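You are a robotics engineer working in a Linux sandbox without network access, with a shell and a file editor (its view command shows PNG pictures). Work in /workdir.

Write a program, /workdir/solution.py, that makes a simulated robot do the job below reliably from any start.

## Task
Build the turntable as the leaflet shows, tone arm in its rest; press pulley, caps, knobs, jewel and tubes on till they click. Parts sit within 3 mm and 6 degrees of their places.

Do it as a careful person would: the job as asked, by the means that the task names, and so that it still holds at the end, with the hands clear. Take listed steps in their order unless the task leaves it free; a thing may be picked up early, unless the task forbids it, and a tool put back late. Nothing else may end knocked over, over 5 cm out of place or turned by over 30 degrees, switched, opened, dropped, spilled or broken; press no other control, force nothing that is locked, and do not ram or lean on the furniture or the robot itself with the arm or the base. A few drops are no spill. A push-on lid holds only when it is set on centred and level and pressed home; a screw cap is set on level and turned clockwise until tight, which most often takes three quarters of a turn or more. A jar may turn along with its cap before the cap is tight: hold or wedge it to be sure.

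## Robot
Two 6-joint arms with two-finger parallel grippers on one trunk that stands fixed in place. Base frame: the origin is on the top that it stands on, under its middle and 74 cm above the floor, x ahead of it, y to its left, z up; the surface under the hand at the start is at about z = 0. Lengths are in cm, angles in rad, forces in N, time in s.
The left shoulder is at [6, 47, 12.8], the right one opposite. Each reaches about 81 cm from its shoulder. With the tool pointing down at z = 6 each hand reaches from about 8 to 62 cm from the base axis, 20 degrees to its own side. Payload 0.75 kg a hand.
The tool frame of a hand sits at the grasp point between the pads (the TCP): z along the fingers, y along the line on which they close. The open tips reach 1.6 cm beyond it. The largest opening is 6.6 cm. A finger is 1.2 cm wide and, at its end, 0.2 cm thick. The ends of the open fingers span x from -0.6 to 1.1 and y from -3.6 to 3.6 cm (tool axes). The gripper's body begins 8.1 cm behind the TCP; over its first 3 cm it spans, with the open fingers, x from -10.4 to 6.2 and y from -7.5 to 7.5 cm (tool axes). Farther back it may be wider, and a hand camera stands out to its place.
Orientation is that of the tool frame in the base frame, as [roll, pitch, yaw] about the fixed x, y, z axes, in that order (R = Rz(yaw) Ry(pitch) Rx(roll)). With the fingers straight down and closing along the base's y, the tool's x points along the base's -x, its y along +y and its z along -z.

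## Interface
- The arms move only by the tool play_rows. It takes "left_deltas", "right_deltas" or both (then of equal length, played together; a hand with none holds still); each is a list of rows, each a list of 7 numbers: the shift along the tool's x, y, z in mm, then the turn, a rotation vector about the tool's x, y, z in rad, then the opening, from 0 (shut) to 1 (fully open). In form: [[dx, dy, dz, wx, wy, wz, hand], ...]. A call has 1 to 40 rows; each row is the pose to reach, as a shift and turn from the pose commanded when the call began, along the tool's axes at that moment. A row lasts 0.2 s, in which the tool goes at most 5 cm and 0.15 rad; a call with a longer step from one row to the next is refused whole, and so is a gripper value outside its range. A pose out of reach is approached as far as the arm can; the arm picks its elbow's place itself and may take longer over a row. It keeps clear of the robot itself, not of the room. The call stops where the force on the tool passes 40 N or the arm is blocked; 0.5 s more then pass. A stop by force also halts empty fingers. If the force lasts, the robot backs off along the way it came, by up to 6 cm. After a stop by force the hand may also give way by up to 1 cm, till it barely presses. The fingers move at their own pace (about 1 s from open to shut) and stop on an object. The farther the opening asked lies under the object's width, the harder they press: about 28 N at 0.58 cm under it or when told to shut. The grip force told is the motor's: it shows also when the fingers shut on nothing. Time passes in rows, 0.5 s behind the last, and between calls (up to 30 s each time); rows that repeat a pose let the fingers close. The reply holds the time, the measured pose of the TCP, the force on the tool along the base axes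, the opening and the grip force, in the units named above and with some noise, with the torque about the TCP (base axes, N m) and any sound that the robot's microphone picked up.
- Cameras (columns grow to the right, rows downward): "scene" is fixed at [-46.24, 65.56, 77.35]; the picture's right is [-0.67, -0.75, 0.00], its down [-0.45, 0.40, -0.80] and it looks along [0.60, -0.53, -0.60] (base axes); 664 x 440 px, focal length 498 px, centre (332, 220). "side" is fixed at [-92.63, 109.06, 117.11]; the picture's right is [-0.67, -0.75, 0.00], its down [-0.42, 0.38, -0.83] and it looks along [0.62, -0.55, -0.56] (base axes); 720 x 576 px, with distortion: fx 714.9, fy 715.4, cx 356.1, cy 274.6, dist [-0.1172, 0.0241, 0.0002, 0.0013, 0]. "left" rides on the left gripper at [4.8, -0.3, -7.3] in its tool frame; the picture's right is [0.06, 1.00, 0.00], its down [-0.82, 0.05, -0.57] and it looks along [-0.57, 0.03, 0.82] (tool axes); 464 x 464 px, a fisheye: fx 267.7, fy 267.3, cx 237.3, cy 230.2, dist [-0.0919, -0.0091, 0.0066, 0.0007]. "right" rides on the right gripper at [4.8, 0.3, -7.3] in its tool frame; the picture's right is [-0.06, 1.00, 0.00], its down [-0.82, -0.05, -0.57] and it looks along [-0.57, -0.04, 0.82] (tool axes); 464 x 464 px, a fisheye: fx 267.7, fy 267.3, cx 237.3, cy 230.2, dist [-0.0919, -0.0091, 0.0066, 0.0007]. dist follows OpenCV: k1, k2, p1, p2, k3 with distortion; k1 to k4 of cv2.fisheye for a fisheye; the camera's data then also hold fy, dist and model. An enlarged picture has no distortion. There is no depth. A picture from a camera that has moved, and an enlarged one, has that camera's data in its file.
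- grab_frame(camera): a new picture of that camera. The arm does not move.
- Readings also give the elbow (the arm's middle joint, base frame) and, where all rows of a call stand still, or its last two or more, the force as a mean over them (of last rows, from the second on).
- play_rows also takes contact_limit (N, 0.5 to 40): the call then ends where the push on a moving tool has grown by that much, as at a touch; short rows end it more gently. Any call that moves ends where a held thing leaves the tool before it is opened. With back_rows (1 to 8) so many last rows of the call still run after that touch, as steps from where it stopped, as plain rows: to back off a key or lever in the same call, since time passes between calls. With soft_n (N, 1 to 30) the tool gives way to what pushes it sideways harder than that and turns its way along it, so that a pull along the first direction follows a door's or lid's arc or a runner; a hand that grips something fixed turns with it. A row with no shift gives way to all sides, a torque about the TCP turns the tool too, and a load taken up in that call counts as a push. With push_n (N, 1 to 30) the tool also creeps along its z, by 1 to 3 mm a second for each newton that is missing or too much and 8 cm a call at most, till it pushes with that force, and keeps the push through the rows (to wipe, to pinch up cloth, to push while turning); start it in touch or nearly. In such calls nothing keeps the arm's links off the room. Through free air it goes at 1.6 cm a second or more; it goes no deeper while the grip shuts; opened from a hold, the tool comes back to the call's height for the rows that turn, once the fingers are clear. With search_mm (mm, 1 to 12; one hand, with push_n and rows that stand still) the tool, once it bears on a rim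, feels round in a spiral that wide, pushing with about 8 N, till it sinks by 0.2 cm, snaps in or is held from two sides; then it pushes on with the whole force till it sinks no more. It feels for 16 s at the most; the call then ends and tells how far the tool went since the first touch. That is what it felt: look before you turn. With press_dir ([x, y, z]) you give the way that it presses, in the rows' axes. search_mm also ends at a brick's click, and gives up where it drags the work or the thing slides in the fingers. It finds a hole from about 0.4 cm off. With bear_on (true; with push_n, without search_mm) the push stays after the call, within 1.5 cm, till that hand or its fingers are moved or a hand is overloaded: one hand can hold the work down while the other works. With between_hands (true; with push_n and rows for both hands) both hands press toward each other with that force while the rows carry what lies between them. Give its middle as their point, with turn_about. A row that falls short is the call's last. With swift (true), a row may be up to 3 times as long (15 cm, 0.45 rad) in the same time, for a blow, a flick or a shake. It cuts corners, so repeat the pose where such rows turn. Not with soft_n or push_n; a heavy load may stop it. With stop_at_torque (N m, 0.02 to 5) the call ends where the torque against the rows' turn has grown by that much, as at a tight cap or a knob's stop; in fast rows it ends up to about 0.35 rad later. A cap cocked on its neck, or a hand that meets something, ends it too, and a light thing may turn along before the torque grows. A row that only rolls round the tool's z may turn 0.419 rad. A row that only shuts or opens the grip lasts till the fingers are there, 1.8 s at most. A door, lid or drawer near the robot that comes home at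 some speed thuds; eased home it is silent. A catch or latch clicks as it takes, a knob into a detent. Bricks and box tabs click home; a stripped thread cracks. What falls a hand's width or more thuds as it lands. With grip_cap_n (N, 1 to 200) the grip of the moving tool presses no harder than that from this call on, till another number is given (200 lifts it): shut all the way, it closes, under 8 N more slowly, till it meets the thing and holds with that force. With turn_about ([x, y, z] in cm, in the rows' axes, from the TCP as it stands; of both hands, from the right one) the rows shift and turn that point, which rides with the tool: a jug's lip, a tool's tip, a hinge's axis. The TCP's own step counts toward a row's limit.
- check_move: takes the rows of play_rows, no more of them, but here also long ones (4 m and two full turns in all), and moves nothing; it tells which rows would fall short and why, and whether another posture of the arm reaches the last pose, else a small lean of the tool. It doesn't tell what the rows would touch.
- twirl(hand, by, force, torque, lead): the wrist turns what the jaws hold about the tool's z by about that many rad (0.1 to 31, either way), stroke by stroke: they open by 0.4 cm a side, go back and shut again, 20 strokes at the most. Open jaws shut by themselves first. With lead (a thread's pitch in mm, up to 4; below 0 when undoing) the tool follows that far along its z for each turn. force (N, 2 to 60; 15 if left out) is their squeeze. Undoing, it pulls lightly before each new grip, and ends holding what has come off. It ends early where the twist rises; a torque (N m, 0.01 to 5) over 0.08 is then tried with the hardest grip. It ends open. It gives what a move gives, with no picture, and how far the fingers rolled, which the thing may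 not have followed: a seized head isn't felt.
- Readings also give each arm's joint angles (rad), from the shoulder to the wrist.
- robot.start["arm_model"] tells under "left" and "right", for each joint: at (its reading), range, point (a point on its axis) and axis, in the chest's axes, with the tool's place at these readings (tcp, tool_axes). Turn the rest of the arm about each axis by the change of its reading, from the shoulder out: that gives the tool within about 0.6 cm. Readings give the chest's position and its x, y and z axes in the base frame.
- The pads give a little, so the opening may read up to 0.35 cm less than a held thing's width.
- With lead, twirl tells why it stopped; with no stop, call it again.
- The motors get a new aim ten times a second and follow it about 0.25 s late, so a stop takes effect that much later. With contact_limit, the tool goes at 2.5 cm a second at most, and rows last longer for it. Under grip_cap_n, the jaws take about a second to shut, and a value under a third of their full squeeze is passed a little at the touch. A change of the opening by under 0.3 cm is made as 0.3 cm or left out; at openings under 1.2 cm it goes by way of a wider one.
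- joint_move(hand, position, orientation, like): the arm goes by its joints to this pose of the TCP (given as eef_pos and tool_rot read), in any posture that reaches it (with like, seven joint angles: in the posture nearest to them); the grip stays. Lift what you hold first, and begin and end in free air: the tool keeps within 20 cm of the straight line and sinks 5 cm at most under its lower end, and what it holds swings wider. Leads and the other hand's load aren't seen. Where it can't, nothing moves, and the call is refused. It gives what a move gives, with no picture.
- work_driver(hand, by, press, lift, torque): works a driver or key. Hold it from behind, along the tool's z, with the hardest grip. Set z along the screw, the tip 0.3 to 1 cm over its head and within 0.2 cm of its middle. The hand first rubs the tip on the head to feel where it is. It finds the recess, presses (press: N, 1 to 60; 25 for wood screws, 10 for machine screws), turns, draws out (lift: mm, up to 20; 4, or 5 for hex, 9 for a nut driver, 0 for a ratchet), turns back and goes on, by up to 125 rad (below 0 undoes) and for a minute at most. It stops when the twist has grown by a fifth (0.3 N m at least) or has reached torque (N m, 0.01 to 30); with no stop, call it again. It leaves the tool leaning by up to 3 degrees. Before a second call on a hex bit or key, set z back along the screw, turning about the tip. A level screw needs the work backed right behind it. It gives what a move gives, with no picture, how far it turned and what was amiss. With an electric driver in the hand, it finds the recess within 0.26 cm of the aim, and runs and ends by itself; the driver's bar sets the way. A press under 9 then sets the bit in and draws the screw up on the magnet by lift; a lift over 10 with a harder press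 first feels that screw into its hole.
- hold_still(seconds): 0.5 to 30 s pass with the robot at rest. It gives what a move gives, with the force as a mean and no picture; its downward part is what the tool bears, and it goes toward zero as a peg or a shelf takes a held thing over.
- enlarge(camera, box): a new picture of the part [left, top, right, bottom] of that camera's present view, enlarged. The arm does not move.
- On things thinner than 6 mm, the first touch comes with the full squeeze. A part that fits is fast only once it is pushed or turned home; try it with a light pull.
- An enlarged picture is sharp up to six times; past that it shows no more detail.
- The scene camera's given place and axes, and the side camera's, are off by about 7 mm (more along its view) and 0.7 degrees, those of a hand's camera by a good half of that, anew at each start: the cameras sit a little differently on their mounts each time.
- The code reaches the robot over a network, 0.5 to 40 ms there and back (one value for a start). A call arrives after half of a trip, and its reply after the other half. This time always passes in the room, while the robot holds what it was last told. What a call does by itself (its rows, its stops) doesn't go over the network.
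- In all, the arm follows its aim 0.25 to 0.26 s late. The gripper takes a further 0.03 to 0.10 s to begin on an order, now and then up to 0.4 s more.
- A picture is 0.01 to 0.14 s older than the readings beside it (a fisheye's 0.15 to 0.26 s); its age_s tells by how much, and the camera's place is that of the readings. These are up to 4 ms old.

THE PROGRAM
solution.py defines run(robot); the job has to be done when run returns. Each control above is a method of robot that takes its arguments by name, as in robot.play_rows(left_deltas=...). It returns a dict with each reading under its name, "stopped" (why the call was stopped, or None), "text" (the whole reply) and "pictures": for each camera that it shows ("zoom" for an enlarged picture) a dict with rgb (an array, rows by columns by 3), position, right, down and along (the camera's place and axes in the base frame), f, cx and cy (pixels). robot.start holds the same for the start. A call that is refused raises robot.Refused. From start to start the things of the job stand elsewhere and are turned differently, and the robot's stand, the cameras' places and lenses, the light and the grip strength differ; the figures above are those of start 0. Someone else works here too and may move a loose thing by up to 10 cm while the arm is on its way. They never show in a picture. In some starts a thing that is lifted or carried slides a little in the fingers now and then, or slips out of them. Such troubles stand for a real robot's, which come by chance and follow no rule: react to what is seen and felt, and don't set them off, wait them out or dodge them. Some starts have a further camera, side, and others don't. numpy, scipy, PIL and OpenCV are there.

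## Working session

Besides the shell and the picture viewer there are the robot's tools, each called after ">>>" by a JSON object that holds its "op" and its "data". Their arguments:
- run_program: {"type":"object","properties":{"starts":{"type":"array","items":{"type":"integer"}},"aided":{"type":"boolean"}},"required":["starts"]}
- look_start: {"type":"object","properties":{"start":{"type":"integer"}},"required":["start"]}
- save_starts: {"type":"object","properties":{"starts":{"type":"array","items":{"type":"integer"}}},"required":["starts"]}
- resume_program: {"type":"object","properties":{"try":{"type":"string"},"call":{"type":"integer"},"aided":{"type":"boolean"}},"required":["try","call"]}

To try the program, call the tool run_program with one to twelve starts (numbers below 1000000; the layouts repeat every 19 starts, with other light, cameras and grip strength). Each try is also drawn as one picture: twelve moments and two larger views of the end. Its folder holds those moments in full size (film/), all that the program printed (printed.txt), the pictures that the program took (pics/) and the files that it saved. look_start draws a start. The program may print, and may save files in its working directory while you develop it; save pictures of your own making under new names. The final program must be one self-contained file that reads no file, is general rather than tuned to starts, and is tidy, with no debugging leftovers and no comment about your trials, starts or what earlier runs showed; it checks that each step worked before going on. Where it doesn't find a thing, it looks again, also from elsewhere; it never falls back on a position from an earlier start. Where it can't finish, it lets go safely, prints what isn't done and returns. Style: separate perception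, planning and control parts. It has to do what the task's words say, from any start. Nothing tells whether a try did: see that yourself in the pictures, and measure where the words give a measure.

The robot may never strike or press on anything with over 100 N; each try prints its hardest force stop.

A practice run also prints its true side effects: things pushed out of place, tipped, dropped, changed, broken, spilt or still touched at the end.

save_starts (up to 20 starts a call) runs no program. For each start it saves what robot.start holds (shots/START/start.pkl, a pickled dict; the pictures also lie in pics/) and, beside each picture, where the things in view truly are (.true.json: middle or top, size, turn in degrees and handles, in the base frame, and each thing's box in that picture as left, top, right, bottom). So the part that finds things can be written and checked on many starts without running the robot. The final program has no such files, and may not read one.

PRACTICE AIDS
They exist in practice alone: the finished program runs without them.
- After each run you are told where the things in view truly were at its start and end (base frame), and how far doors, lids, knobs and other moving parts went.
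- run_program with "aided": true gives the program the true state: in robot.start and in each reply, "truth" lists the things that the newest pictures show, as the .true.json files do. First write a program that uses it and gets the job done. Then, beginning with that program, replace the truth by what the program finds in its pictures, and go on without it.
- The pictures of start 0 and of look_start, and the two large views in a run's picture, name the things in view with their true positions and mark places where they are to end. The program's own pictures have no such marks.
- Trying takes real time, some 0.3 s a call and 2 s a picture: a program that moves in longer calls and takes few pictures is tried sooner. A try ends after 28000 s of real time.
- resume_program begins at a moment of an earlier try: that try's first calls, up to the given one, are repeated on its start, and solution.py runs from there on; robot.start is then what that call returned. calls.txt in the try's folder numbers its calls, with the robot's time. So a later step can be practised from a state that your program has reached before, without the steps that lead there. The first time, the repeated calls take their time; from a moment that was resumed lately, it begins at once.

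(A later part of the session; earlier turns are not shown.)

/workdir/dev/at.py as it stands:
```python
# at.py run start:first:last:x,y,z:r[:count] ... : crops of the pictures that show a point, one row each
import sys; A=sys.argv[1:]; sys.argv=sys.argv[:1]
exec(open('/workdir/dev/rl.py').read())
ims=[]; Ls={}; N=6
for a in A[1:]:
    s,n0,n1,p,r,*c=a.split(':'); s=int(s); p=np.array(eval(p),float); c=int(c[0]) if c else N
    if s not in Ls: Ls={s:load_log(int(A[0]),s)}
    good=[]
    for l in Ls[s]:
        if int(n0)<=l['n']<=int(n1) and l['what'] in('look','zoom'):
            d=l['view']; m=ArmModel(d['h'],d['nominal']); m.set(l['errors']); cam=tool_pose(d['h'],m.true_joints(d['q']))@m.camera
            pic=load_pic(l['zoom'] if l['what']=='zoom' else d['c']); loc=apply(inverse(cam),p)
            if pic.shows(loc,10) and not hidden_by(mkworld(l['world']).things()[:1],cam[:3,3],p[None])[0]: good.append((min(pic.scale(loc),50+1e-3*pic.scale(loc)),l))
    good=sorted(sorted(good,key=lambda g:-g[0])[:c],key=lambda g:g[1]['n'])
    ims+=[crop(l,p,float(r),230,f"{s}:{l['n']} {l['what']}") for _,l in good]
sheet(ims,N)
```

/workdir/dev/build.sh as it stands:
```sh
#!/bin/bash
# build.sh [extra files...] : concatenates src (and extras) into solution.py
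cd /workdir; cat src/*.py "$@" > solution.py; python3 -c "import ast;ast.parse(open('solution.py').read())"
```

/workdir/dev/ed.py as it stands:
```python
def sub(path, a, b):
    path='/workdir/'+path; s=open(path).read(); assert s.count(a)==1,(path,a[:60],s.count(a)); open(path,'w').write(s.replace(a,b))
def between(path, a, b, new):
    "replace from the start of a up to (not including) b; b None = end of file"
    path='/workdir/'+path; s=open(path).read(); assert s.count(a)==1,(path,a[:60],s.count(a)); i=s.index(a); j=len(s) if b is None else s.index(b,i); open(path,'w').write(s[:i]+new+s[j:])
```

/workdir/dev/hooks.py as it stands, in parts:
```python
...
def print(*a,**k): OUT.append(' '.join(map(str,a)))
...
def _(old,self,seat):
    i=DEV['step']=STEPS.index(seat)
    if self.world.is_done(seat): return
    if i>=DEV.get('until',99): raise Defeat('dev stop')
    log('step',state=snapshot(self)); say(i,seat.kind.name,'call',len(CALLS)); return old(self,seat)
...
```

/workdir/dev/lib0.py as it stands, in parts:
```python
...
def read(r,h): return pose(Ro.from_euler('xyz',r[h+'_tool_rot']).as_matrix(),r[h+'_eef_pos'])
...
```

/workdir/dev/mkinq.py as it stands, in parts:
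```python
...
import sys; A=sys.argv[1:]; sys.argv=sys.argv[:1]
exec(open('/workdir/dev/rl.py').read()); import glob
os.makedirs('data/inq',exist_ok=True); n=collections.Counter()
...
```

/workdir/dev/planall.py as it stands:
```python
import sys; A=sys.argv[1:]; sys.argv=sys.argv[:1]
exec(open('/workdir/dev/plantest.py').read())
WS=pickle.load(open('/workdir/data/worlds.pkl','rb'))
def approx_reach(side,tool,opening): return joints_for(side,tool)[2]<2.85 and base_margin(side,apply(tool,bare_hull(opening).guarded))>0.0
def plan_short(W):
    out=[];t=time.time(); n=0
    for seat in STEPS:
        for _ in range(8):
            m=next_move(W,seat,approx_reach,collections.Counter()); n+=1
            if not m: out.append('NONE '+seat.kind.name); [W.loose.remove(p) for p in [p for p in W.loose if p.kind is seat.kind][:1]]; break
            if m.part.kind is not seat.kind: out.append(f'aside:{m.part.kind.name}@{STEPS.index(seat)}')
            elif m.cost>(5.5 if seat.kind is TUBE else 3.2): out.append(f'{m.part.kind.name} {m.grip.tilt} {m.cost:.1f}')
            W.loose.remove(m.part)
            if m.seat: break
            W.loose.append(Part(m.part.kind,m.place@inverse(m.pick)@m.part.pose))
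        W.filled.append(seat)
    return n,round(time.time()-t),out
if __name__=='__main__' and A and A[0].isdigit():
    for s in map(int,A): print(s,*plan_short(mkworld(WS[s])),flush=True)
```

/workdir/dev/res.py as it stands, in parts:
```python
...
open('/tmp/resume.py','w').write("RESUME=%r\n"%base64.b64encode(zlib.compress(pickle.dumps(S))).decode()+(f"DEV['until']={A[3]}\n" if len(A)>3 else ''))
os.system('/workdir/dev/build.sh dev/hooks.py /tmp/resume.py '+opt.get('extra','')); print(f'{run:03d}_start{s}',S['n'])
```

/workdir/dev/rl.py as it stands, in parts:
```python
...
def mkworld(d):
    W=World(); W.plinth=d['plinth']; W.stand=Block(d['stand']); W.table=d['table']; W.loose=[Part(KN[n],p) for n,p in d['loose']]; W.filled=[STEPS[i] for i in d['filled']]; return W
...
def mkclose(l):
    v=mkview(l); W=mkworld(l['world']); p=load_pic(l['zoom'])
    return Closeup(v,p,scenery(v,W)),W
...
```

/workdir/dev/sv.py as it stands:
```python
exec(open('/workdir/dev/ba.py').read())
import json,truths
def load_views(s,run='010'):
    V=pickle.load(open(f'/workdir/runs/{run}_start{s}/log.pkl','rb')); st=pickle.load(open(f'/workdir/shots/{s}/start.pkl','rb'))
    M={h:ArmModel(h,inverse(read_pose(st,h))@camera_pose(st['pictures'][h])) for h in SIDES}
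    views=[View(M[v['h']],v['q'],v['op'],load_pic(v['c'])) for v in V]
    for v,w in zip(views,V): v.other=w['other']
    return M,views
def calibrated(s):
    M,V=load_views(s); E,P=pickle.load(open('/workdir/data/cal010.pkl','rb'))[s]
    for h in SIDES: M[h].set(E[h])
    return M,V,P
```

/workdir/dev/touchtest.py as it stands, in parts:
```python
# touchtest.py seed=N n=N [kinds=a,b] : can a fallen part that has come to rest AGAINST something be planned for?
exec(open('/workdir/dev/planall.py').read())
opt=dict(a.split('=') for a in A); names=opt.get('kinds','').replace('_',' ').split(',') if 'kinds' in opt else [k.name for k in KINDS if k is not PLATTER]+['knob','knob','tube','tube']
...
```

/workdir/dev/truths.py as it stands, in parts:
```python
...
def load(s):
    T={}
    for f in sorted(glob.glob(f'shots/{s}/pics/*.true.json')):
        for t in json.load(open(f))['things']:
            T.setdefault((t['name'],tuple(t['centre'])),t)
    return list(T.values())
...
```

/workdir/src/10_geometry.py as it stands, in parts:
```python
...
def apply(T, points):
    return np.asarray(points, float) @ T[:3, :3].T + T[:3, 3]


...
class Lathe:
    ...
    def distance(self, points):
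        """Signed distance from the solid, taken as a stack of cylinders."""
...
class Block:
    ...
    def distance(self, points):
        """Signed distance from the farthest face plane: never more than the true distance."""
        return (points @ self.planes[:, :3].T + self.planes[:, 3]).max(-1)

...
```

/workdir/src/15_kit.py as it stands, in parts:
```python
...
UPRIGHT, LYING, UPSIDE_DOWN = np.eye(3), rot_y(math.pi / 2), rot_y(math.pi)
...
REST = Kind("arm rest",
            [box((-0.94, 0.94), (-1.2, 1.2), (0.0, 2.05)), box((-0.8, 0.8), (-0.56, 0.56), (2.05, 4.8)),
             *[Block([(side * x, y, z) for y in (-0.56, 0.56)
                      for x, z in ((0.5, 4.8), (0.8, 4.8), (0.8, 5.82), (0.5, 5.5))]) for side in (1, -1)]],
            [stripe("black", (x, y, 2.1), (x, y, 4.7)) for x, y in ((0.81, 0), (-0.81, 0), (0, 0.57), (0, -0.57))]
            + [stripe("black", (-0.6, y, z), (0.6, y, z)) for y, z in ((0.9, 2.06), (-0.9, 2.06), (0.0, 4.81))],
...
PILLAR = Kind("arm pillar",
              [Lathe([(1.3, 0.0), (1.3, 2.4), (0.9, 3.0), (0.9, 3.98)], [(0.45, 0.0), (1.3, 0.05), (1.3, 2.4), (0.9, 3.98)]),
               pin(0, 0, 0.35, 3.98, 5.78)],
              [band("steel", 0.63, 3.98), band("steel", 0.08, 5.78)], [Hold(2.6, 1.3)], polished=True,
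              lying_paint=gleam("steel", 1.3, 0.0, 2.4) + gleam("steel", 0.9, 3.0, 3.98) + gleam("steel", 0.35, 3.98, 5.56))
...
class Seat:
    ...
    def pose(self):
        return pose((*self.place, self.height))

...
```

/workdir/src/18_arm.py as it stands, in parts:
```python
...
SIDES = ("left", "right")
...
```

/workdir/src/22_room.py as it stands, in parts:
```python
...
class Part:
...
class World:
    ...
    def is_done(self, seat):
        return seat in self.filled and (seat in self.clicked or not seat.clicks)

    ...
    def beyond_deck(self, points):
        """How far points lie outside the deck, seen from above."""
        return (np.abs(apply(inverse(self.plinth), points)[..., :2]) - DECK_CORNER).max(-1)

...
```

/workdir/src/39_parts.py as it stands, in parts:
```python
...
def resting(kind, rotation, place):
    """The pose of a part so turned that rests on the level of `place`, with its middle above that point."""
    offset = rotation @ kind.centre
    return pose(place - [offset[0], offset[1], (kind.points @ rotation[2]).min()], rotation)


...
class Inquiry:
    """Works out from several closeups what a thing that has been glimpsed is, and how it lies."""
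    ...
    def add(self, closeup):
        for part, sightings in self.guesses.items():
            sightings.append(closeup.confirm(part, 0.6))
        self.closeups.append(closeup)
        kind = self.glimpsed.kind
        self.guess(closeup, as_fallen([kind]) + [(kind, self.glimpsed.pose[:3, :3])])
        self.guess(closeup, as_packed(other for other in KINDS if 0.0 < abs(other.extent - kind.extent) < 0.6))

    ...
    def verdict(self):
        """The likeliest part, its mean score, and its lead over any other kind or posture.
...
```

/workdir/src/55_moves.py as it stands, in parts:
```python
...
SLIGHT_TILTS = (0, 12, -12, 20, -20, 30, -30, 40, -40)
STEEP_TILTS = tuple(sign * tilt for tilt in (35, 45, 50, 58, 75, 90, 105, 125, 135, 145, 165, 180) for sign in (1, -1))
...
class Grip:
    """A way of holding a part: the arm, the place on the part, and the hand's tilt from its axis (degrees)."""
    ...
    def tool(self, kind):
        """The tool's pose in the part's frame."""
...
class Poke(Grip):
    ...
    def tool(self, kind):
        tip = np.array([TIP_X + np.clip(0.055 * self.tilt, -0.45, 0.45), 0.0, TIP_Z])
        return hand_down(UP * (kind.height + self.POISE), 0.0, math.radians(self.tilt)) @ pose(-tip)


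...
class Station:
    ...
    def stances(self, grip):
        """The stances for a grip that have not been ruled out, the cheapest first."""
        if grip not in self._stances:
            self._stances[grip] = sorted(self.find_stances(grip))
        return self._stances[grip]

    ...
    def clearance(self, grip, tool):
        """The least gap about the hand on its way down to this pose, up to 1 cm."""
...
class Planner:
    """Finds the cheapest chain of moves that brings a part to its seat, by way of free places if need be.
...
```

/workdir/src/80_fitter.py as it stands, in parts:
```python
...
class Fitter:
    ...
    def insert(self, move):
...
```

```bash
cd /workdir; cat dev/res.py; python3 - <<'EOF'
import sys; sys.path.insert(0,'dev')
from ed import *
sub('dev/hooks.py',"if self.world.is_done(seat): return","if self.world.is_done(seat) or i<DEV.get('from',0): return")
EOF
```

```text
# res.py run start step [until] [call=N] : builds solution.py that resumes at the beginning of that step,
# or (call=N) at the look numbered N within it with the world as logged then; prints the call number
import sys,pickle,base64,zlib,os
opt=dict(a.split('=') for a in sys.argv if '=' in a); A=[int(a) for a in sys.argv[1:] if '=' not in a]
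run,s,step=A[:3]; D=f'/workdir/runs/{run:03d}_start{s}/'; L=pickle.load(open(D+'log.pkl','rb'))
l=[l for l in L if l['what']=='step' and l['step']==step][0]; S=dict(l['state'],n=l['n'])
if 'call' in opt:
    n=S['n']=int(opt['call']); C=pickle.load(open(D+'calls.pkl','rb'))[:n]; S['world']=[l for l in L if l['n']<=n][-1]['world']; S['unclicked']=[step]
    for c in C[l['n']:]:
        if 'aim2' in c: S['arms'][c['side']].update(aim=c['aim2'],jaws=c['op']/6.6); S['working']=c['side']
open('/tmp/resume.py','w').write("RESUME=%r\n"%base64.b64encode(zlib.compress(pickle.dumps(S))).decode()+(f"DEV['until']={A[3]}\n" if len(A)>3 else ''))
os.system('/workdir/dev/build.sh dev/hooks.py /tmp/resume.py '+opt.get('extra','')); print(f'{run:03d}_start{s}',S['n'])
```

```bash
cd /workdir; (echo "DEV['seed']=3; DEV['most']=1200; DEV['from']=14"; cat dev/drops.py) > /tmp/ex.py; python3 dev/res.py 38 8 14 15 extra=/tmp/ex.py
```

```text
038_start8 722
```

>>> {"op": "resume_program", "data": {"try": "038_start8", "call": 722, "aided": true}}

```text
start 8: the program ran to its end; ended at 2021 s after 265 calls; force stops 0; side effects: none; picture: runs/039_start8/film.png
truly, at the start (base frame, cm): turntable plinth middle [25.2, 0.2, 5.5], turned 180.0 degrees; motor middle [25.6, 17.2, 2.3], turned 148.0 degrees; idler wheel middle [16.5, 25.7, 0.5], turned 45.0 degrees; thrust bearing middle [3.2, 28.1, 0.6], turned 14.0 degrees; drive drum middle [20.4, 55.2, 1.3], turned -24.0 degrees; platter middle [34.5, 36.6, 1.9], turned 154.0 degrees; counterweight middle [13.6, -24.5, 0.7], turned -68.0 degrees; arm rest middle [24.4, -23.9, 2.9], turned 179.0 degrees; arm pillar middle [20.7, -42.3, 2.9], turned -117.0 degrees; capacitor middle [31.4, -23.8, 1.9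], turned 173.0 degrees; tone arm middle [34.3, -14.8, 1.6], turned -91.0 degrees; motor pulley middle [42.2, -32.0, 0.7], turned 38.0 degrees; idler cap middle [35.1, -29.4, 0.6], turned -49.0 degrees; spindle cap middle [35.4, -35.4, 0.7], turned 122.0 degrees; lamp jewel middle [26.9, -20.0, 0.7], turned -102.0 degrees; plain knob middle [42.4, -20.4, 0.9], turned 162.0 degrees
truly, at the end (base frame, cm): turntable plinth middle [25.2, 0.2, 5.5], turned -180.0 degrees; motor middle [37.9, -0.3, 4.5], turned -91.0 degrees; idler wheel middle [36.3, -2.3, 6.5], turned -122.0 degrees; thrust bearing middle [32.2, -0.3, 5.2], turned -65.0 degrees; drive drum middle [32.2, -0.3, 7.0], turned 137.0 degrees; platter middle [32.2, -0.3, 8.1], turned 22.0 degrees; counterweight middle [13.6, -24.5, 0.7], turned -68.0 degrees; arm rest middle [24.4, -23.9, 2.9], turned 179.0 degrees; arm pillar middle [20.7, -42.3, 2.9], turned -117.0 degrees; capacitor middle [24.0, -8.6, 6.5], turned 81.0 degrees; tone arm middle [34.2, -14.6, 1.6], turned -90.0 degrees; idler cap middle [36.3, -2.3, 7.5], turned -88.0 degrees; spindle cap middle [35.4, -35.4, 0.7], turned 122.0 degrees; lamp jewel middle [23.4, 9.2, 5.5], turned 79.0 degrees; plain knob middle [11.4, 4.0, 5.7], turned -161.0 degrees; plain knob middle [11.4, 8.4, 5.7], turned 176.0 degrees
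Not done: spindle cap, arm rest, arm pillar, tone arm, counterweight
```

```bash
cd /workdir; grep -E "verdict|move|search|trying" runs/039_start8/dev.txt | cut -c1-140 | tail; (echo "DEV['seed']=3; DEV['most']=900; DEV['from']=15"; cat dev/drops.py) > /tmp/ex.py; python3 dev/res.py 38 1 15 19 extra=/tmp/ex.py
```

```text
 move  left 0 0 up seat [34.25, 37.25, 1.75] cost 1.09 cpu 0
platter: the left hand does not hold the part; trying again
 search search_tiles ['platter'] -> ['platter'] calls 30
 search search_tiles ['platter'] -> ['platter'] calls 46
 search search_tiles ['platter'] -> ['platter'] calls 44
  verdict 1 platter t22 [33.6, 2.7, 9.8] TRUE22 0.65 0.65 call 962
  verdict 2 platter t22 [33.6, 2.7, 9.8] TRUE22 0.65 0.65 call 966
 search search_tiles ['platter'] -> [] calls 18
 search find_again ['platter'] -> [] calls 232
 move  left 0 -12 up seat [33.59, 2.69, 9.82] cost 1.3 cpu 56
038_start1 1082
```

>>> {"op": "resume_program", "data": {"try": "038_start1", "call": 1082, "aided": true}}

```text
start 1: the program ran to its end; ended at 2681 s after 275 calls; force stops 0; side effects: none; picture: runs/040_start1/film.png
truly, at the start (base frame, cm): turntable plinth middle [31.6, -2.3, 5.5], turned -92.0 degrees; motor middle [23.4, 26.9, 2.3], turned -127.0 degrees; idler wheel middle [14.6, 2.2, 0.5], turned 172.0 degrees; thrust bearing middle [16.2, 26.1, 0.6], turned -74.0 degrees; drive drum middle [16.9, 35.8, 1.3], turned 58.0 degrees; platter middle [41.1, 33.9, 1.9], turned -103.0 degrees; counterweight middle [8.5, -15.9, 0.7], turned 97.0 degrees; arm rest middle [55.0, -29.9, 2.9], turned -40.0 degrees; arm pillar middle [35.4, -32.5, 2.9], turned 100.0 degrees; capacitor middle [9.5, -20.4, 1.9], turned 125.0 degrees; tone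 arm middle [24.4, -40.0, 1.6], turned -171.0 degrees; motor pulley middle [8.4, -34.3, 0.7], turned 110.0 degrees; idler cap middle [34.4, -51.9, 0.6], turned 56.0 degrees; spindle cap middle [60.2, -29.3, 0.7], turned -126.0 degrees; lamp jewel middle [44.7, -24.7, 0.7], turned 111.0 degrees; plain knob middle [41.3, -29.6, 0.9], turned 76.0 degrees
truly, at the end (base frame, cm): turntable plinth middle [36.9, -0.8, 5.5], turned -95.0 degrees; motor middle [38.4, 11.9, 4.5], turned -167.0 degrees; idler wheel middle [40.2, 10.1, 6.5], turned 20.0 degrees; thrust bearing middle [37.9, 6.1, 5.2], turned -119.0 degrees; drive drum middle [37.9, 6.1, 7.0], turned -24.0 degrees; platter middle [37.9, 6.2, 8.1], turned -140.0 degrees; counterweight middle [8.5, -15.9, 0.7], turned 97.0 degrees; arm rest middle [32.8, -6.7, 7.5], turned -95.0 degrees; arm pillar middle [53.2, -6.2, 1.3], turned 8.0 degrees; capacitor middle [45.5, -2.7, 6.5], turned -19.0 degrees; tone arm middle [24.4, -40.0, 1.6], turned -171.0 degrees; motor pulley middle [13.8, -11.8, 0.7], turned 0.0 degrees; spindle cap middle [37.9, 6.1, 10.8], turned 64.0 degrees; lamp jewel middle [27.7, -1.9, 5.5], turned 169.0 degrees; plain knob middle [29.8, 14.7, 5.7], turned 138.0 degrees; plain knob middle [27.5, -13.9, 5.7], turned -90.0 degrees
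Not done: motor pulley, arm pillar, tone arm, counterweight
```

```bash
cd /workdir; grep -E "verdict|move|search|trying|DROP|DEFEAT|^1" runs/040_start1/dev.txt | cut -c1-140 | head -70
```

```text
15 spindle cap call 1084
 move  right 0 -20 up seat [60.32, -29.03, 0.68] cost 2.49 cpu 1
  DROP row 21 of 40 [53.0, -18.0, 22.0]
spindle cap: the right hand does not hold the part; trying again
 search search_tiles ['spindle cap'] -> ['spindle cap'] calls 12
  verdict 1 spindle cap t90 [50.1, -9.7, 0.9] TRUE85 0.39 0.07 call 1121
  verdict 2 spindle cap t90 [49.9, -9.9, 1.0] TRUE85 0.42 0.05 call 1125
  verdict 3 spindle cap t90 [49.9, -9.9, 1.0] TRUE85 0.41 0.07 call 1129
  verdict 3 spindle cap t90 [49.9, -9.9, 1.0] TRUE85 0.41 0.07 call 1129
  verdict 4 spindle cap t90 [50.1, -9.7, 0.9] TRUE85 0.4 0.07 call 1132
  verdict 5 spindle cap t90 [49.9, -9.9, 1.0] TRUE85 0.39 0.07 call 1135
 search find_again ['spindle cap'] -> [] calls 37
 move  right 0 -30 ly relay [49.94, -9.89, 0.96] cost 6.86 cpu 29
 move  right 0 50 ly seat [34.99, -54.95, 0.96] cost 3.78 cpu 0
16 arm rest call 1183
 move  right 90 0 up seat [55.1, -29.63, 2.91] cost 1.16 cpu 0
  DROP row 11 of 31 [48.0, -19.0, 18.0]
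arm rest: the right hand does not hold the part; trying again
  verdict 1 arm rest t0 [49.9, -22.7, 2.9] TRUE0 0.6 0.19 call 1202
  verdict 2 arm rest t0 [49.8, -22.7, 2.9] TRUE0 0.6 0.21 call 1205
 search find_again ['arm rest'] -> [] calls 10
 move  right 0 0 up seat [49.76, -22.7, 2.94] cost 1.13 cpu 6
 move  right 0 0 up seat [48.32, -22.68, 2.91] cost 1.13 cpu 0
  verdict 1 arm rest t0 [49.9, -22.7, 2.9] TRUE0 0.58 0.18 call 1216
  verdict 2 arm rest t0 [49.8, -22.7, 2.9] TRUE0 0.6 0.24 call 1219
 search find_again ['arm rest'] -> [] calls 10
 move  right 0 0 up seat [49.76, -22.67, 2.95] cost 1.13 cpu 7
 move  right 0 0 up seat [48.35, -22.7, 2.91] cost 1.13 cpu 0
  verdict 1 arm rest t0 [49.9, -22.6, 2.9] TRUE0 0.59 0.19 call 1230
  verdict 2 arm rest t0 [49.8, -22.7, 2.9] TRUE0 0.59 0.21 call 1233
 search find_again ['arm rest'] -> [] calls 10
 move  right 0 0 up seat [49.77, -22.7, 2.93] cost 1.13 cpu 7
 move  right 0 0 up seat [48.38, -22.71, 2.92] cost 1.13 cpu 0
  verdict 1 arm rest t0 [49.9, -22.7, 2.9] TRUE0 0.6 0.19 call 1244
  verdict 2 arm rest t0 [49.8, -22.7, 2.9] TRUE0 0.61 0.21 call 1247
 search find_again ['arm rest'] -> [] calls 10
 move  right 0 0 up seat [49.76, -22.68, 2.92] cost 1.13 cpu 7
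17 arm pillar call 1267
 move  right 0 0 up seat [35.26, -32.24, 2.93] cost 1.0 cpu 0
  DROP row 13 of 20 [42.0, -6.0, 14.0]
arm pillar: the right hand does not hold the part; trying again
  verdict 1 arm pillar t90 [53.2, -6.2, 1.4] TRUE90 0.7 0.32 call 1291
  verdict 2 arm pillar t90 [53.0, -6.3, 1.4] TRUE90 0.79 0.38 call 1295
 search search_tiles ['arm pillar'] -> [] calls 18
 search find_again ['arm pillar'] -> [] calls 20
arm pillar: it seems to lie out of reach; trying again
  verdict 1 arm pillar t90 [53.1, -6.2, 1.4] TRUE90 0.65 0.25 call 1302
  verdict 2 arm pillar t90 [53.0, -6.3, 1.4] TRUE90 0.69 0.27 call 1306
 search find_again ['arm pillar'] -> [] calls 11
arm pillar: it seems to lie out of reach; trying again
  verdict 1 arm pillar t0 [53.7, -22.1, 2.9]  0.24 0.01 call 1330
 search search_tiles ['arm pillar'] -> ['arm pillar'] calls 23
  verdict 1 arm pillar t90 [53.0, -6.3, 1.4] TRUE90 0.65 0.21 call 1342
  verdict 2 arm pillar t90 [53.0, -6.3, 1.4] TRUE90 0.61 0.2 call 1346
 search find_again ['arm pillar'] -> [] calls 40
arm pillar: it seems to lie out of reach; trying again
  verdict 1 arm pillar t90 [53.2, -6.2, 1.4] TRUE90 0.49 0.11 call 1352
  verdict 2 arm pillar t90 [53.0, -6.3, 1.4] TRUE90 0.53 0.13 call 1356
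 search find_again ['arm pillar'] -> [] calls 10
  DEFEAT the arm pillar cannot be reached
```

```bash
cd /workdir; python3 dev/mkinq.py 40 >/dev/null; cat > /tmp/t.py <<'EOF'
exec(open('/workdir/dev/planall.py').read())
exec(open('/workdir/dev/rl.py').read().split('\n',1)[1])
import dataclasses
for r,s,n,kind in ((40,1,1291,PILLAR),(38,3,962,REST)):
    d=pickle.load(open(f'data/inq/{r}_{s}_{n}.pkl','rb')); Z=d['Z']; W=mkworld(Z[0]['world']); I=Inquiry(W,Part(kind,resting(kind,LYING,Z[0]['point']*[1,1,0])))
    for l in Z: I.add(mkclose(l)[0])
    p=I.verdict()[0]; W.loose.append(p); pts=apply(p.pose,kind.points)
    print(kind.name,p.pose[:3,2].round(2),'stand',W.stand.distance(pts).min().round(2),W.stand.corners[[0,4]].round(1).tolist(),'deck',W.beyond_deck(pts).min().round(2))
    P=Planner(W,p,approx_reach,collections.Counter()); out=[]
    for g in P.grips:
        for st in P.start.stances(g): out.append((round(float(P.start.clearance(g,st.tool)),2),g.side,g.tilt,g.hold.endwise,round(float(st.tool[2,1]),2)))
    print(sorted(out)[::-1][:6])
    out=[]
    for h in kind.holds:
      for tilt in SLIGHT_TILTS+STEEP_TILTS:
       for side in SIDES:
        g=Grip(side,dataclasses.replace(h,slope=0.55),tilt)
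        for st in P.start.stances(g): out.append((round(float(P.start.clearance(g,st.tool)),2),g.side,g.tilt,g.hold.endwise,round(float(st.tool[2,1]),2)))
    print(sorted(out)[::-1][:6])
EOF
python3 /tmp/t.py; python3 dev/at.py 40 1:1206:1213:49.8,-22.7,2.9:7:3 1:1290:1296:53,-6.3,1.4:7:3
```

```text
arm pillar [ 0.14 -0.99 -0.  ] stand 0.02 [[53.6, -22.7, 0.0], [54.4, 19.7, 0.0]] deck 3.79
[(0.15, 'right', -40, True, -0.0), (-0.23, 'right', -30, True, -0.0), (-0.29, 'right', -40, True, 0.0), (-0.3, 'right', -75, False, -0.26), (-0.37, 'right', 75, False, 0.26), (-0.63, 'right', 90, False, 0.26)]
[(0.34, 'right', -145, True, 0.0), (0.19, 'right', 125, True, 0.0), (0.15, 'right', -40, True, -0.0), (0.06, 'right', 105, True, -0.0), (0.05, 'right', -12, True, -0.0), (0.03, 'right', 50, True, -0.0)]
arm rest [ 0.05 -1.   -0.  ] stand 0.28 [[46.1, -7.2, 0.0], [46.9, 35.2, 0.0]] deck 2.49
[(-1.93, 'left', 105, False, -0.0), (-1.97, 'left', -105, False, 0.0), (-2.56, 'right', -75, False, 0.0), (-2.65, 'right', 75, False, -0.0), (-2.7, 'right', -40, False, 0.0), (-2.7, 'right', -50, False, 0.0)]
[(-1.93, 'left', 105, False, -0.0), (-1.97, 'left', -105, False, 0.0), (-2.56, 'right', -75, False, 0.0), (-2.65, 'right', 75, False, -0.0), (-2.7, 'right', -40, False, 0.0), (-2.7, 'right', -50, False, 0.0)]
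```

View /tmp/a.png

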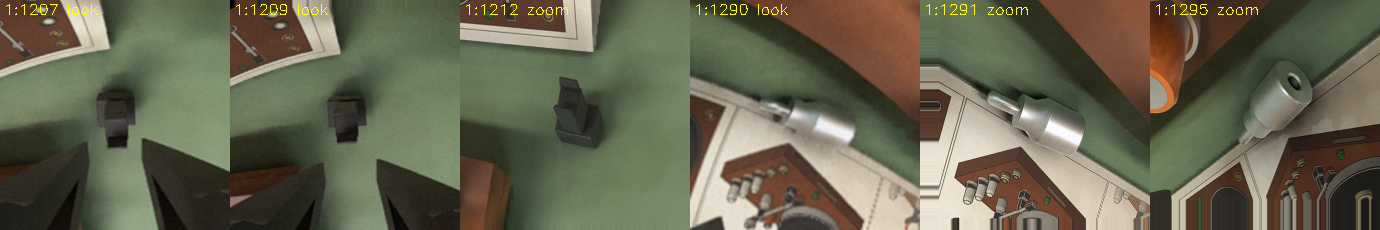

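```bash
cd /workdir && ls && wc -l src/* && cat dev/build.sh
```

```text
data
dev
exp
pics
runs
shots
solution.py
src
start0
    14 src/00_head.py
   282 src/10_geometry.py
   265 src/15_kit.py
    75 src/18_arm.py
    28 src/20_hand.py
   157 src/22_room.py
   192 src/30_picture.py
    90 src/35_calibration.py
   197 src/38_view.py
   298 src/39_parts.py
   222 src/50_routes.py
   304 src/55_moves.py
   164 src/60_control.py
    93 src/65_rig.py
   212 src/70_scout.py
   264 src/80_fitter.py
    16 src/90_run.py
  2873 total
#!/bin/bash
# build.sh [extra files...] : concatenates src (and extras) into solution.py
cd /workdir; cat src/*.py "$@" > solution.py; python3 -c "import ast;ast.parse(open('solution.py').read())"
```

```bash
cd /workdir && cat src/39_parts*
```

```text
# =============================================================================
# Perception: telling the parts apart
# =============================================================================

# The scores from which a sighting is ...
SURE = 0.5            # believed from one view
RECOGNISED = 0.42     # believed where the part was expected
LIKELY = 0.37         # believed if several views agree
FAINT = 0.3           # worth another look


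def is_lying(T):
    return bool(abs(T[2, 2]) < 0.5)


def resting(kind, rotation, place):
    """The pose of a part so turned that rests on the level of `place`, with its middle above that point."""
    offset = rotation @ kind.centre
    return pose(place - [offset[0], offset[1], (kind.points @ rotation[2]).min()], rotation)


def settled(kind, T):
    """A sighted pose, levelled to the nearest way in which the part can rest."""
    rotation = T[:3, :3]
    lowest = math.atan2(-rotation[2, 1], -rotation[2, 0])
    spins = [rot_z(2 * math.pi * k / kind.turns) for k in range(kind.turns)] or [rot_z(lowest)]
    up = max((spin @ rest[2] for spin in spins for rest in kind.rests), key=lambda up: up @ rotation[2])
    rotation = turn_between(rotation @ up, UP) @ rotation
    if not kind.turns and abs(up[2]) < 0.9:
        rotation = rotation @ rot_z(lowest)
    return pose(apply(T, kind.centre) - rotation @ kind.centre, rotation)


def is_propped(kind, T):
    """Whether a pose is clearly none in which the part can rest by itself."""
    return bool(np.linalg.norm(difference(settled(kind, T), T)[3:5]) > min(0.14, 0.5 / kind.extent))


def postures(kind, ways_up):
    """The turns that a part may have with these ways up."""
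    count = max(24, 12 * round(kind.extent / 1.7)) if kind.turns else 24
    headings = [rot_z(2 * math.pi * k / count) for k in range(count)]
    on_end = headings[:count // kind.turns if kind.turns else 1]
    return [(kind, heading @ up) for up in ways_up for heading in (on_end if abs(up[2, 2]) > 0.999 else headings)]


def as_packed(kinds):
    """The postures in which parts come in the kit."""
    return [posture for kind in kinds for posture in postures(kind, [LYING if kind is TUBE else UPRIGHT])]


def as_fallen(kinds):
    return [posture for kind in kinds for posture in postures(kind, kind.rests)]


def as_propped(kinds):
    return [posture for kind in kinds for posture in postures(kind, kind.leanings)]


@dataclass
class Sighting:
    part: Part
    edges: float       # how well the outline, the colours and the bare ground about it bear it out, each 0 to 1
    colours: float
    ground: float

    @property
    def score(self):
        return self.edges ** 0.5 * self.colours ** 0.3 * self.ground ** 0.2


class Closeup:
    """An enlarged part of a view, in which parts are looked for. `others` are solids that may hide them."""

    def __init__(self, view, picture, others):
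        self.view, self.picture, self.screens = view, picture, view.screens(others)
        self.camera = view.camera
        self.hues = view.hues(picture)
        self._suits = {}
        self.free = 1 - self.covered([solid for solid in others if solid.slim])
        self.over_deck = self.covered([solid for solid in others if not solid.slim])

    def covered(self, solids):
        """How far each pixel shows any of the solids, 0 to 1."""
        far = apply(self.camera, 90.0 * self.picture.grid(4))
        taken = hidden_by(solids, self.camera[:3, 3], far.reshape(-1, 3)).reshape(far.shape[:2])
        return cv2.resize(taken.astype(np.float32), tuple(self.picture.size))

    def unlike(self, paint):
        middle, spread = PAINTS[paint]
        return (((self.hues - np.float32(middle)) / np.float32(spread)) ** 2).sum(2)

    def suits(self, paint):
        """How well each pixel that shows no other part suits a paint, 0 to 1. The deck must not pass for orange."""
        if paint not in self._suits:
            self._suits[paint] = self.free / (1 + (self.unlike(paint) / 6) ** 2)
            if paint == "orange":
                self._suits[paint] *= 1 - self.over_deck * np.clip((self.unlike(paint) - self.unlike("wood") + 3) / 3, 0, 1)
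        return self._suits[paint]

    def marks(self, kind, T):
        """The part's painted points that show, and not just edge on, when it is at T in the camera's frame;
        with their paints."""
        points, paints = kind.marks(is_lying(self.camera @ T))
        shown = showing(self.picture, T, points, self.screens)
        for aside in ((1, 0, 0), (-0.5, 0.87, 0), (-0.5, -0.87, 0)):
            shown &= ~hidden_by(kind.solids, apply(inverse(T), 0.25 * T[2, 3] * np.array(aside)), points)
        return [(points[i], paints[i]) for i in np.flatnonzero(shown)]

    def lay(self, kind, rotation, through, level):
        """The pose of a part resting on `level` whose middle shows in line with the point `through`."""
        eye = self.camera[:3, 3]
        height = apply(resting(kind, rotation, UP * level), kind.centre)[2]
        place = plane_hits(eye, unit(through - eye), height)
        return resting(kind, rotation, np.array([place[0], place[1], level]))

    def try_out(self, kind, rotation, through, level, reach):
        """Slides one posture over the picture within `reach` cm. Returns the score and where it suits best."""
        T = inverse(self.camera) @ self.lay(kind, rotation, through, level)
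        marks = [(point, self.suits(paint)) for point, paint in self.marks(kind, T)]
        score, T = sweep(self.picture, kind.solids, T, reach * self.picture.scale(T[:3, 3]), self.screens, 3, marks)
        return score, Part(kind, self.lay(kind, rotation, apply(self.camera @ T, kind.centre), level))

    def refine(self, part):
        """Fits a part closely and judges the fit."""
        kind, back, propped = part.kind, inverse(self.camera), is_propped(part.kind, part.pose)
        rise, slant = (1.0, 15.0) if propped else (0.25, 6.0) if part.level else (0.15, 0.7)
        prior = in_axes(back[:3, :3], firmness((0.6, 0.6, rise), (slant, slant, 8.0)))
        fit = fit_edges([self.picture], kind.solids, back @ part.pose, prior, self.screens, (14,) * propped + (12, 8, 5, 3, 2))
        whole = len(edges_in(self.picture, kind.solids, fit.pose)[0])
        in_picture = self.picture.shows(apply(fit.pose, kind.points)).mean() * fit.count / max(whole, 1)
        marks = self.marks(kind, fit.pose)
        colours = np.mean([self.value(self.suits(paint), apply(fit.pose, point)) for point, paint in marks] or [0.5])
        edges = fit.support * min(1.0, in_picture / 0.6) / (0.7 if kind.polished and is_lying(part.pose) else 1.0)
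        found = self.camera @ fit.pose
        found = Part(kind, found if propped and is_propped(kind, found) else settled(kind, found))
        return Sighting(found, edges, float(colours), self.ground_about(kind, fit.pose, part.level))

    def value(self, image, point):
        u, v = np.round(self.picture.project(point)).astype(int)
        return image[v, u]

    def ground_about(self, kind, T, level):
        """The share of bare ground in a ring round the part's outline. The black platter counts for half."""
        outline = np.zeros(self.hues.shape[:2], np.uint8)
        for solid in kind.solids:
            corners = self.picture.project(apply(T, solid.surface(0.4)))
            cv2.fillConvexPoly(outline, cv2.convexHull(corners.clip(-2000, 2000).astype(np.int32)), 1)
        away = cv2.distanceTransform(1 - outline, cv2.DIST_L2, 3) / self.picture.scale(T[:3, 3])
        ring = np.argwhere((away > 0.2) & (away < 0.45))[::7]
        points = plane_hits(self.camera[:3, 3], self.picture.rays(ring[:, ::-1]) @ self.camera[:3, :3].T, level + 0.1)
        v, u = ring[showing(self.picture, inverse(self.camera), points, self.screens)].T
        on_platter = abs(level - MAT_HEIGHT) < 0.8 or level > DECK_HEIGHT + 3.5
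        ground = self.suits("black") / 2 if on_platter else np.maximum(self.suits("table"), self.suits("wood"))
        return float(ground[v, u].mean()) if len(v) else 0.3

    def recognise(self, options, through, reach, level, most=7):
        """Sightings of parts in any of these postures about the point `through`. At `most` so many are fitted closely."""
        tries = [self.try_out(kind, rotation, through, level, reach) for kind, rotation in options]
        chosen, each = [], most if len({kind for kind, _ in options}) == 1 else 3
        for _, part in sorted(tries, key=lambda entry: -entry[0]):
            if len(chosen) < most and sum(other.kind is part.kind for other in chosen) < each:
                chosen.append(part)
        return [self.refine(part) for part in chosen]

    def confirm(self, part, reach):
        """The sighting of a part that is expected within `reach` cm of its place."""
        return self.refine(self.try_out(part.kind, part.pose[:3, :3], part.centre, part.level, reach)[1])


def best_first(sightings):
    return sorted(sightings, key=lambda sighting: -sighting.score)


class Inquiry:
    """Works out from several closeups what a thing that has been glimpsed is, and how it lies."""

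    def __init__(self, world, glimpsed):
        self.world, self.glimpsed = world, glimpsed
        self.closeups = []
        self.guesses = {}      # for each part that it may be, the sightings in all the closeups

    def add(self, closeup):
        for part, sightings in self.guesses.items():
            sightings.append(closeup.confirm(part, 0.6))
        self.closeups.append(closeup)
        kind = self.glimpsed.kind
        self.guess(closeup, as_fallen([kind]) + [(kind, self.glimpsed.pose[:3, :3])])
        self.guess(closeup, as_packed(other for other in KINDS if 0.0 < abs(other.extent - kind.extent) < 0.6))

    def allow_for_props(self):
        """Also considers that the part may lean on something, or balance on its edge."""
        for closeup in self.closeups:
            self.guess(closeup, as_propped([self.glimpsed.kind]))

    def guess(self, closeup, options):
        fresh, glimpsed = [], self.glimpsed
        reach = 1.2 + 0.3 * glimpsed.kind.extent
        for sighting in best_first(closeup.recognise(options, glimpsed.centre, reach, glimpsed.level, 50)):
            part = sighting.part
            if len(fresh) < 6 and not any(map(part.lies_like, fresh)) and self.world.has_room_for(part):
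                fresh.append(part)
                self.guesses[part] = [sighting if each is closeup else each.confirm(part, 0.6) for each in self.closeups]

    def verdict(self):
        """The likeliest part, its mean score, and its lead over any other kind or posture.
        As a propped part has the freedom to fit almost anything a little, it has to fit better."""
        scores = {part: np.mean([sighting.score for sighting in sightings]) * self.world.trust_in(part)
                  - 0.1 * is_propped(part.kind, part.pose) for part, sightings in self.guesses.items()}
        if not scores:
            return None, 0.0, 0.0
        best = max(scores, key=scores.get)
        rival = max((score for part, score in scores.items() if not part.lies_like(best)), default=0.0)
        return Part(best.kind, best.pose, confirmed=True), scores[best], scores[best] - rival


@dataclass
class Spot:
    """Something in a view that is not bare table and not a known thing."""
    point: np.ndarray
    radius: float
    whole: bool        # it lies free of the picture's rim and of the known things


def unexplained_spots(view, world, others):
    """`others` are the solids that are known to stand about."""
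    hits = view.table_hits(height=1.0)
    eye = view.camera[:3, 3]
    searched = view.clear & inside(hits, world.table, 2.5) & ~view.covered(others, 4)
    searched &= unit(eye - hits)[..., 2] > 0.55
    odd = cv2.morphologyEx((view.odd & searched).astype(np.uint8), cv2.MORPH_OPEN, disc(1))
    count, labels = cv2.connectedComponents(cv2.morphologyEx(odd, cv2.MORPH_CLOSE, disc(3)))
    rim, spots = widened(~searched, 2), []
    for label in range(1, count):
        patch = labels == label
        rays = unit(hits[patch] - eye)
        middle = plane_hits(eye, unit(rays.mean(0)), 1.0)
        distance = np.linalg.norm(middle - eye)
        radius = np.linalg.norm(rays - unit(middle - eye), axis=1).max() * distance
        inner = cv2.distanceTransform((patch & ~rim).astype(np.uint8), cv2.DIST_L2, 3) * distance / view.picture.focal[0]
        if inner.max() > 0.45 and radius < 13:
            spots.append(Spot(middle, radius, not (patch & rim).any()))
    return spots


def absent_parts(view, world, scenery):
    """The loose parts in whose places the view shows bare table. `scenery(part)` gives all the other solids."""
    absent, eye = [], view.camera[:3, 3]
    for part in world.loose:
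        points = apply(part.pose, part.kind.points[::3])[None]
        if (part.level == 0.0 and unit(eye - part.centre)[2] > 0.7 and view.sample(view.clear, points).min() > 0.9
                and view.sample(view.odd, points).mean() < 0.1 and not hidden_by(scenery(part), eye, points[0]).any()):
            absent.append(part)
    return absent


def sight_held(view, load):
    """Fits a held part, which may have slid down or swung in the fingers. Returns its pose in the tool, and the fit."""
    to_camera = inverse(view.model.camera)
    prior = in_axes(to_camera[:3, :3], firmness((0.2, 0.08, 0.12), (1.0, 2.5, 1.0)))
    down = view.model.camera[:3, :3] @ view.camera[2, :3] * -1.0
    options = []
    for slide, swing in itertools.product((0.0, 0.35, 0.7), (0.0, 0.2, -0.2)):
        start = to_camera @ pose(PINCH + slide * down, rot_y(swing)) @ pose(-PINCH) @ load.pose
        fit = fit_edges([view.picture], load.kind.solids, start, prior, [view.hand], (8, 6, 4, 3, 2, 2))
        unlikely = 0.06 * bool(slide or swing) + 0.8 * np.linalg.norm((fit.pose - start)[:3, 3])
        options.append((fit.support - unlikely, fit))
    best = max(options, key=lambda option: option[0])[1]
    return view.model.camera @ best.pose, best


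def showing_through(picture, solids, T, screens, cover):
    """How clearly those edges of `solids` at T show that the screen `cover` ought to hide, 0 to 1."""
    points, tangents = edges_in(picture, solids, T, screens, pitch=2.0, most=5000)
    covered = ~showing(picture, T, points, [cover])
    if covered.sum() < 4:
        return 0.0
    offsets, clarity = picture.find_edges(*picture.trace(apply(T, points[covered]), tangents[covered] @ T[:3, :3].T), 2)
    return float(np.mean(clarity * np.exp(-(offsets / 1.2) ** 2)))


def sight_fitted(view, picture, world, seat):
    """Looks for a part on its seat. Returns its step from home in the base frame, or None if it is not there."""
    back = inverse(view.camera)
    others = PLINTH + [solid for other in world.filled if other is not seat for solid in other.solids]
    plinth = sight_seat(view, others, world.plinth, seat, [view.hand])[0]
    home, screens = plinth @ seat.pose, view.screens(moved(others, plinth))
    beneath = [solid for solid in others if solid.slim and math.dist(solid.centre[:2], seat.place) < 4.0]
    prior = in_axes(back[:3, :3], firmness((0.04, 0.04, 0.5), (2.0, 2.0, 3.0)))
    best, least = None, 0.17
    for height in np.arange(0.0, seat.mouth - seat.height + 0.4, 0.8):
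        fit = fit_edges([picture], seat.kind.solids, back @ shifted(home, UP * height), prior, screens, (12, 8, 6, 4, 3, 2))
        score = fit.support - showing_through(picture, beneath, back @ plinth, screens, (seat.kind.solids, fit.pose))
        if score > least and fit.count > 15:
            best, least = difference(view.camera @ fit.pose, home), max(score + 0.1, 0.35)
    return best
```

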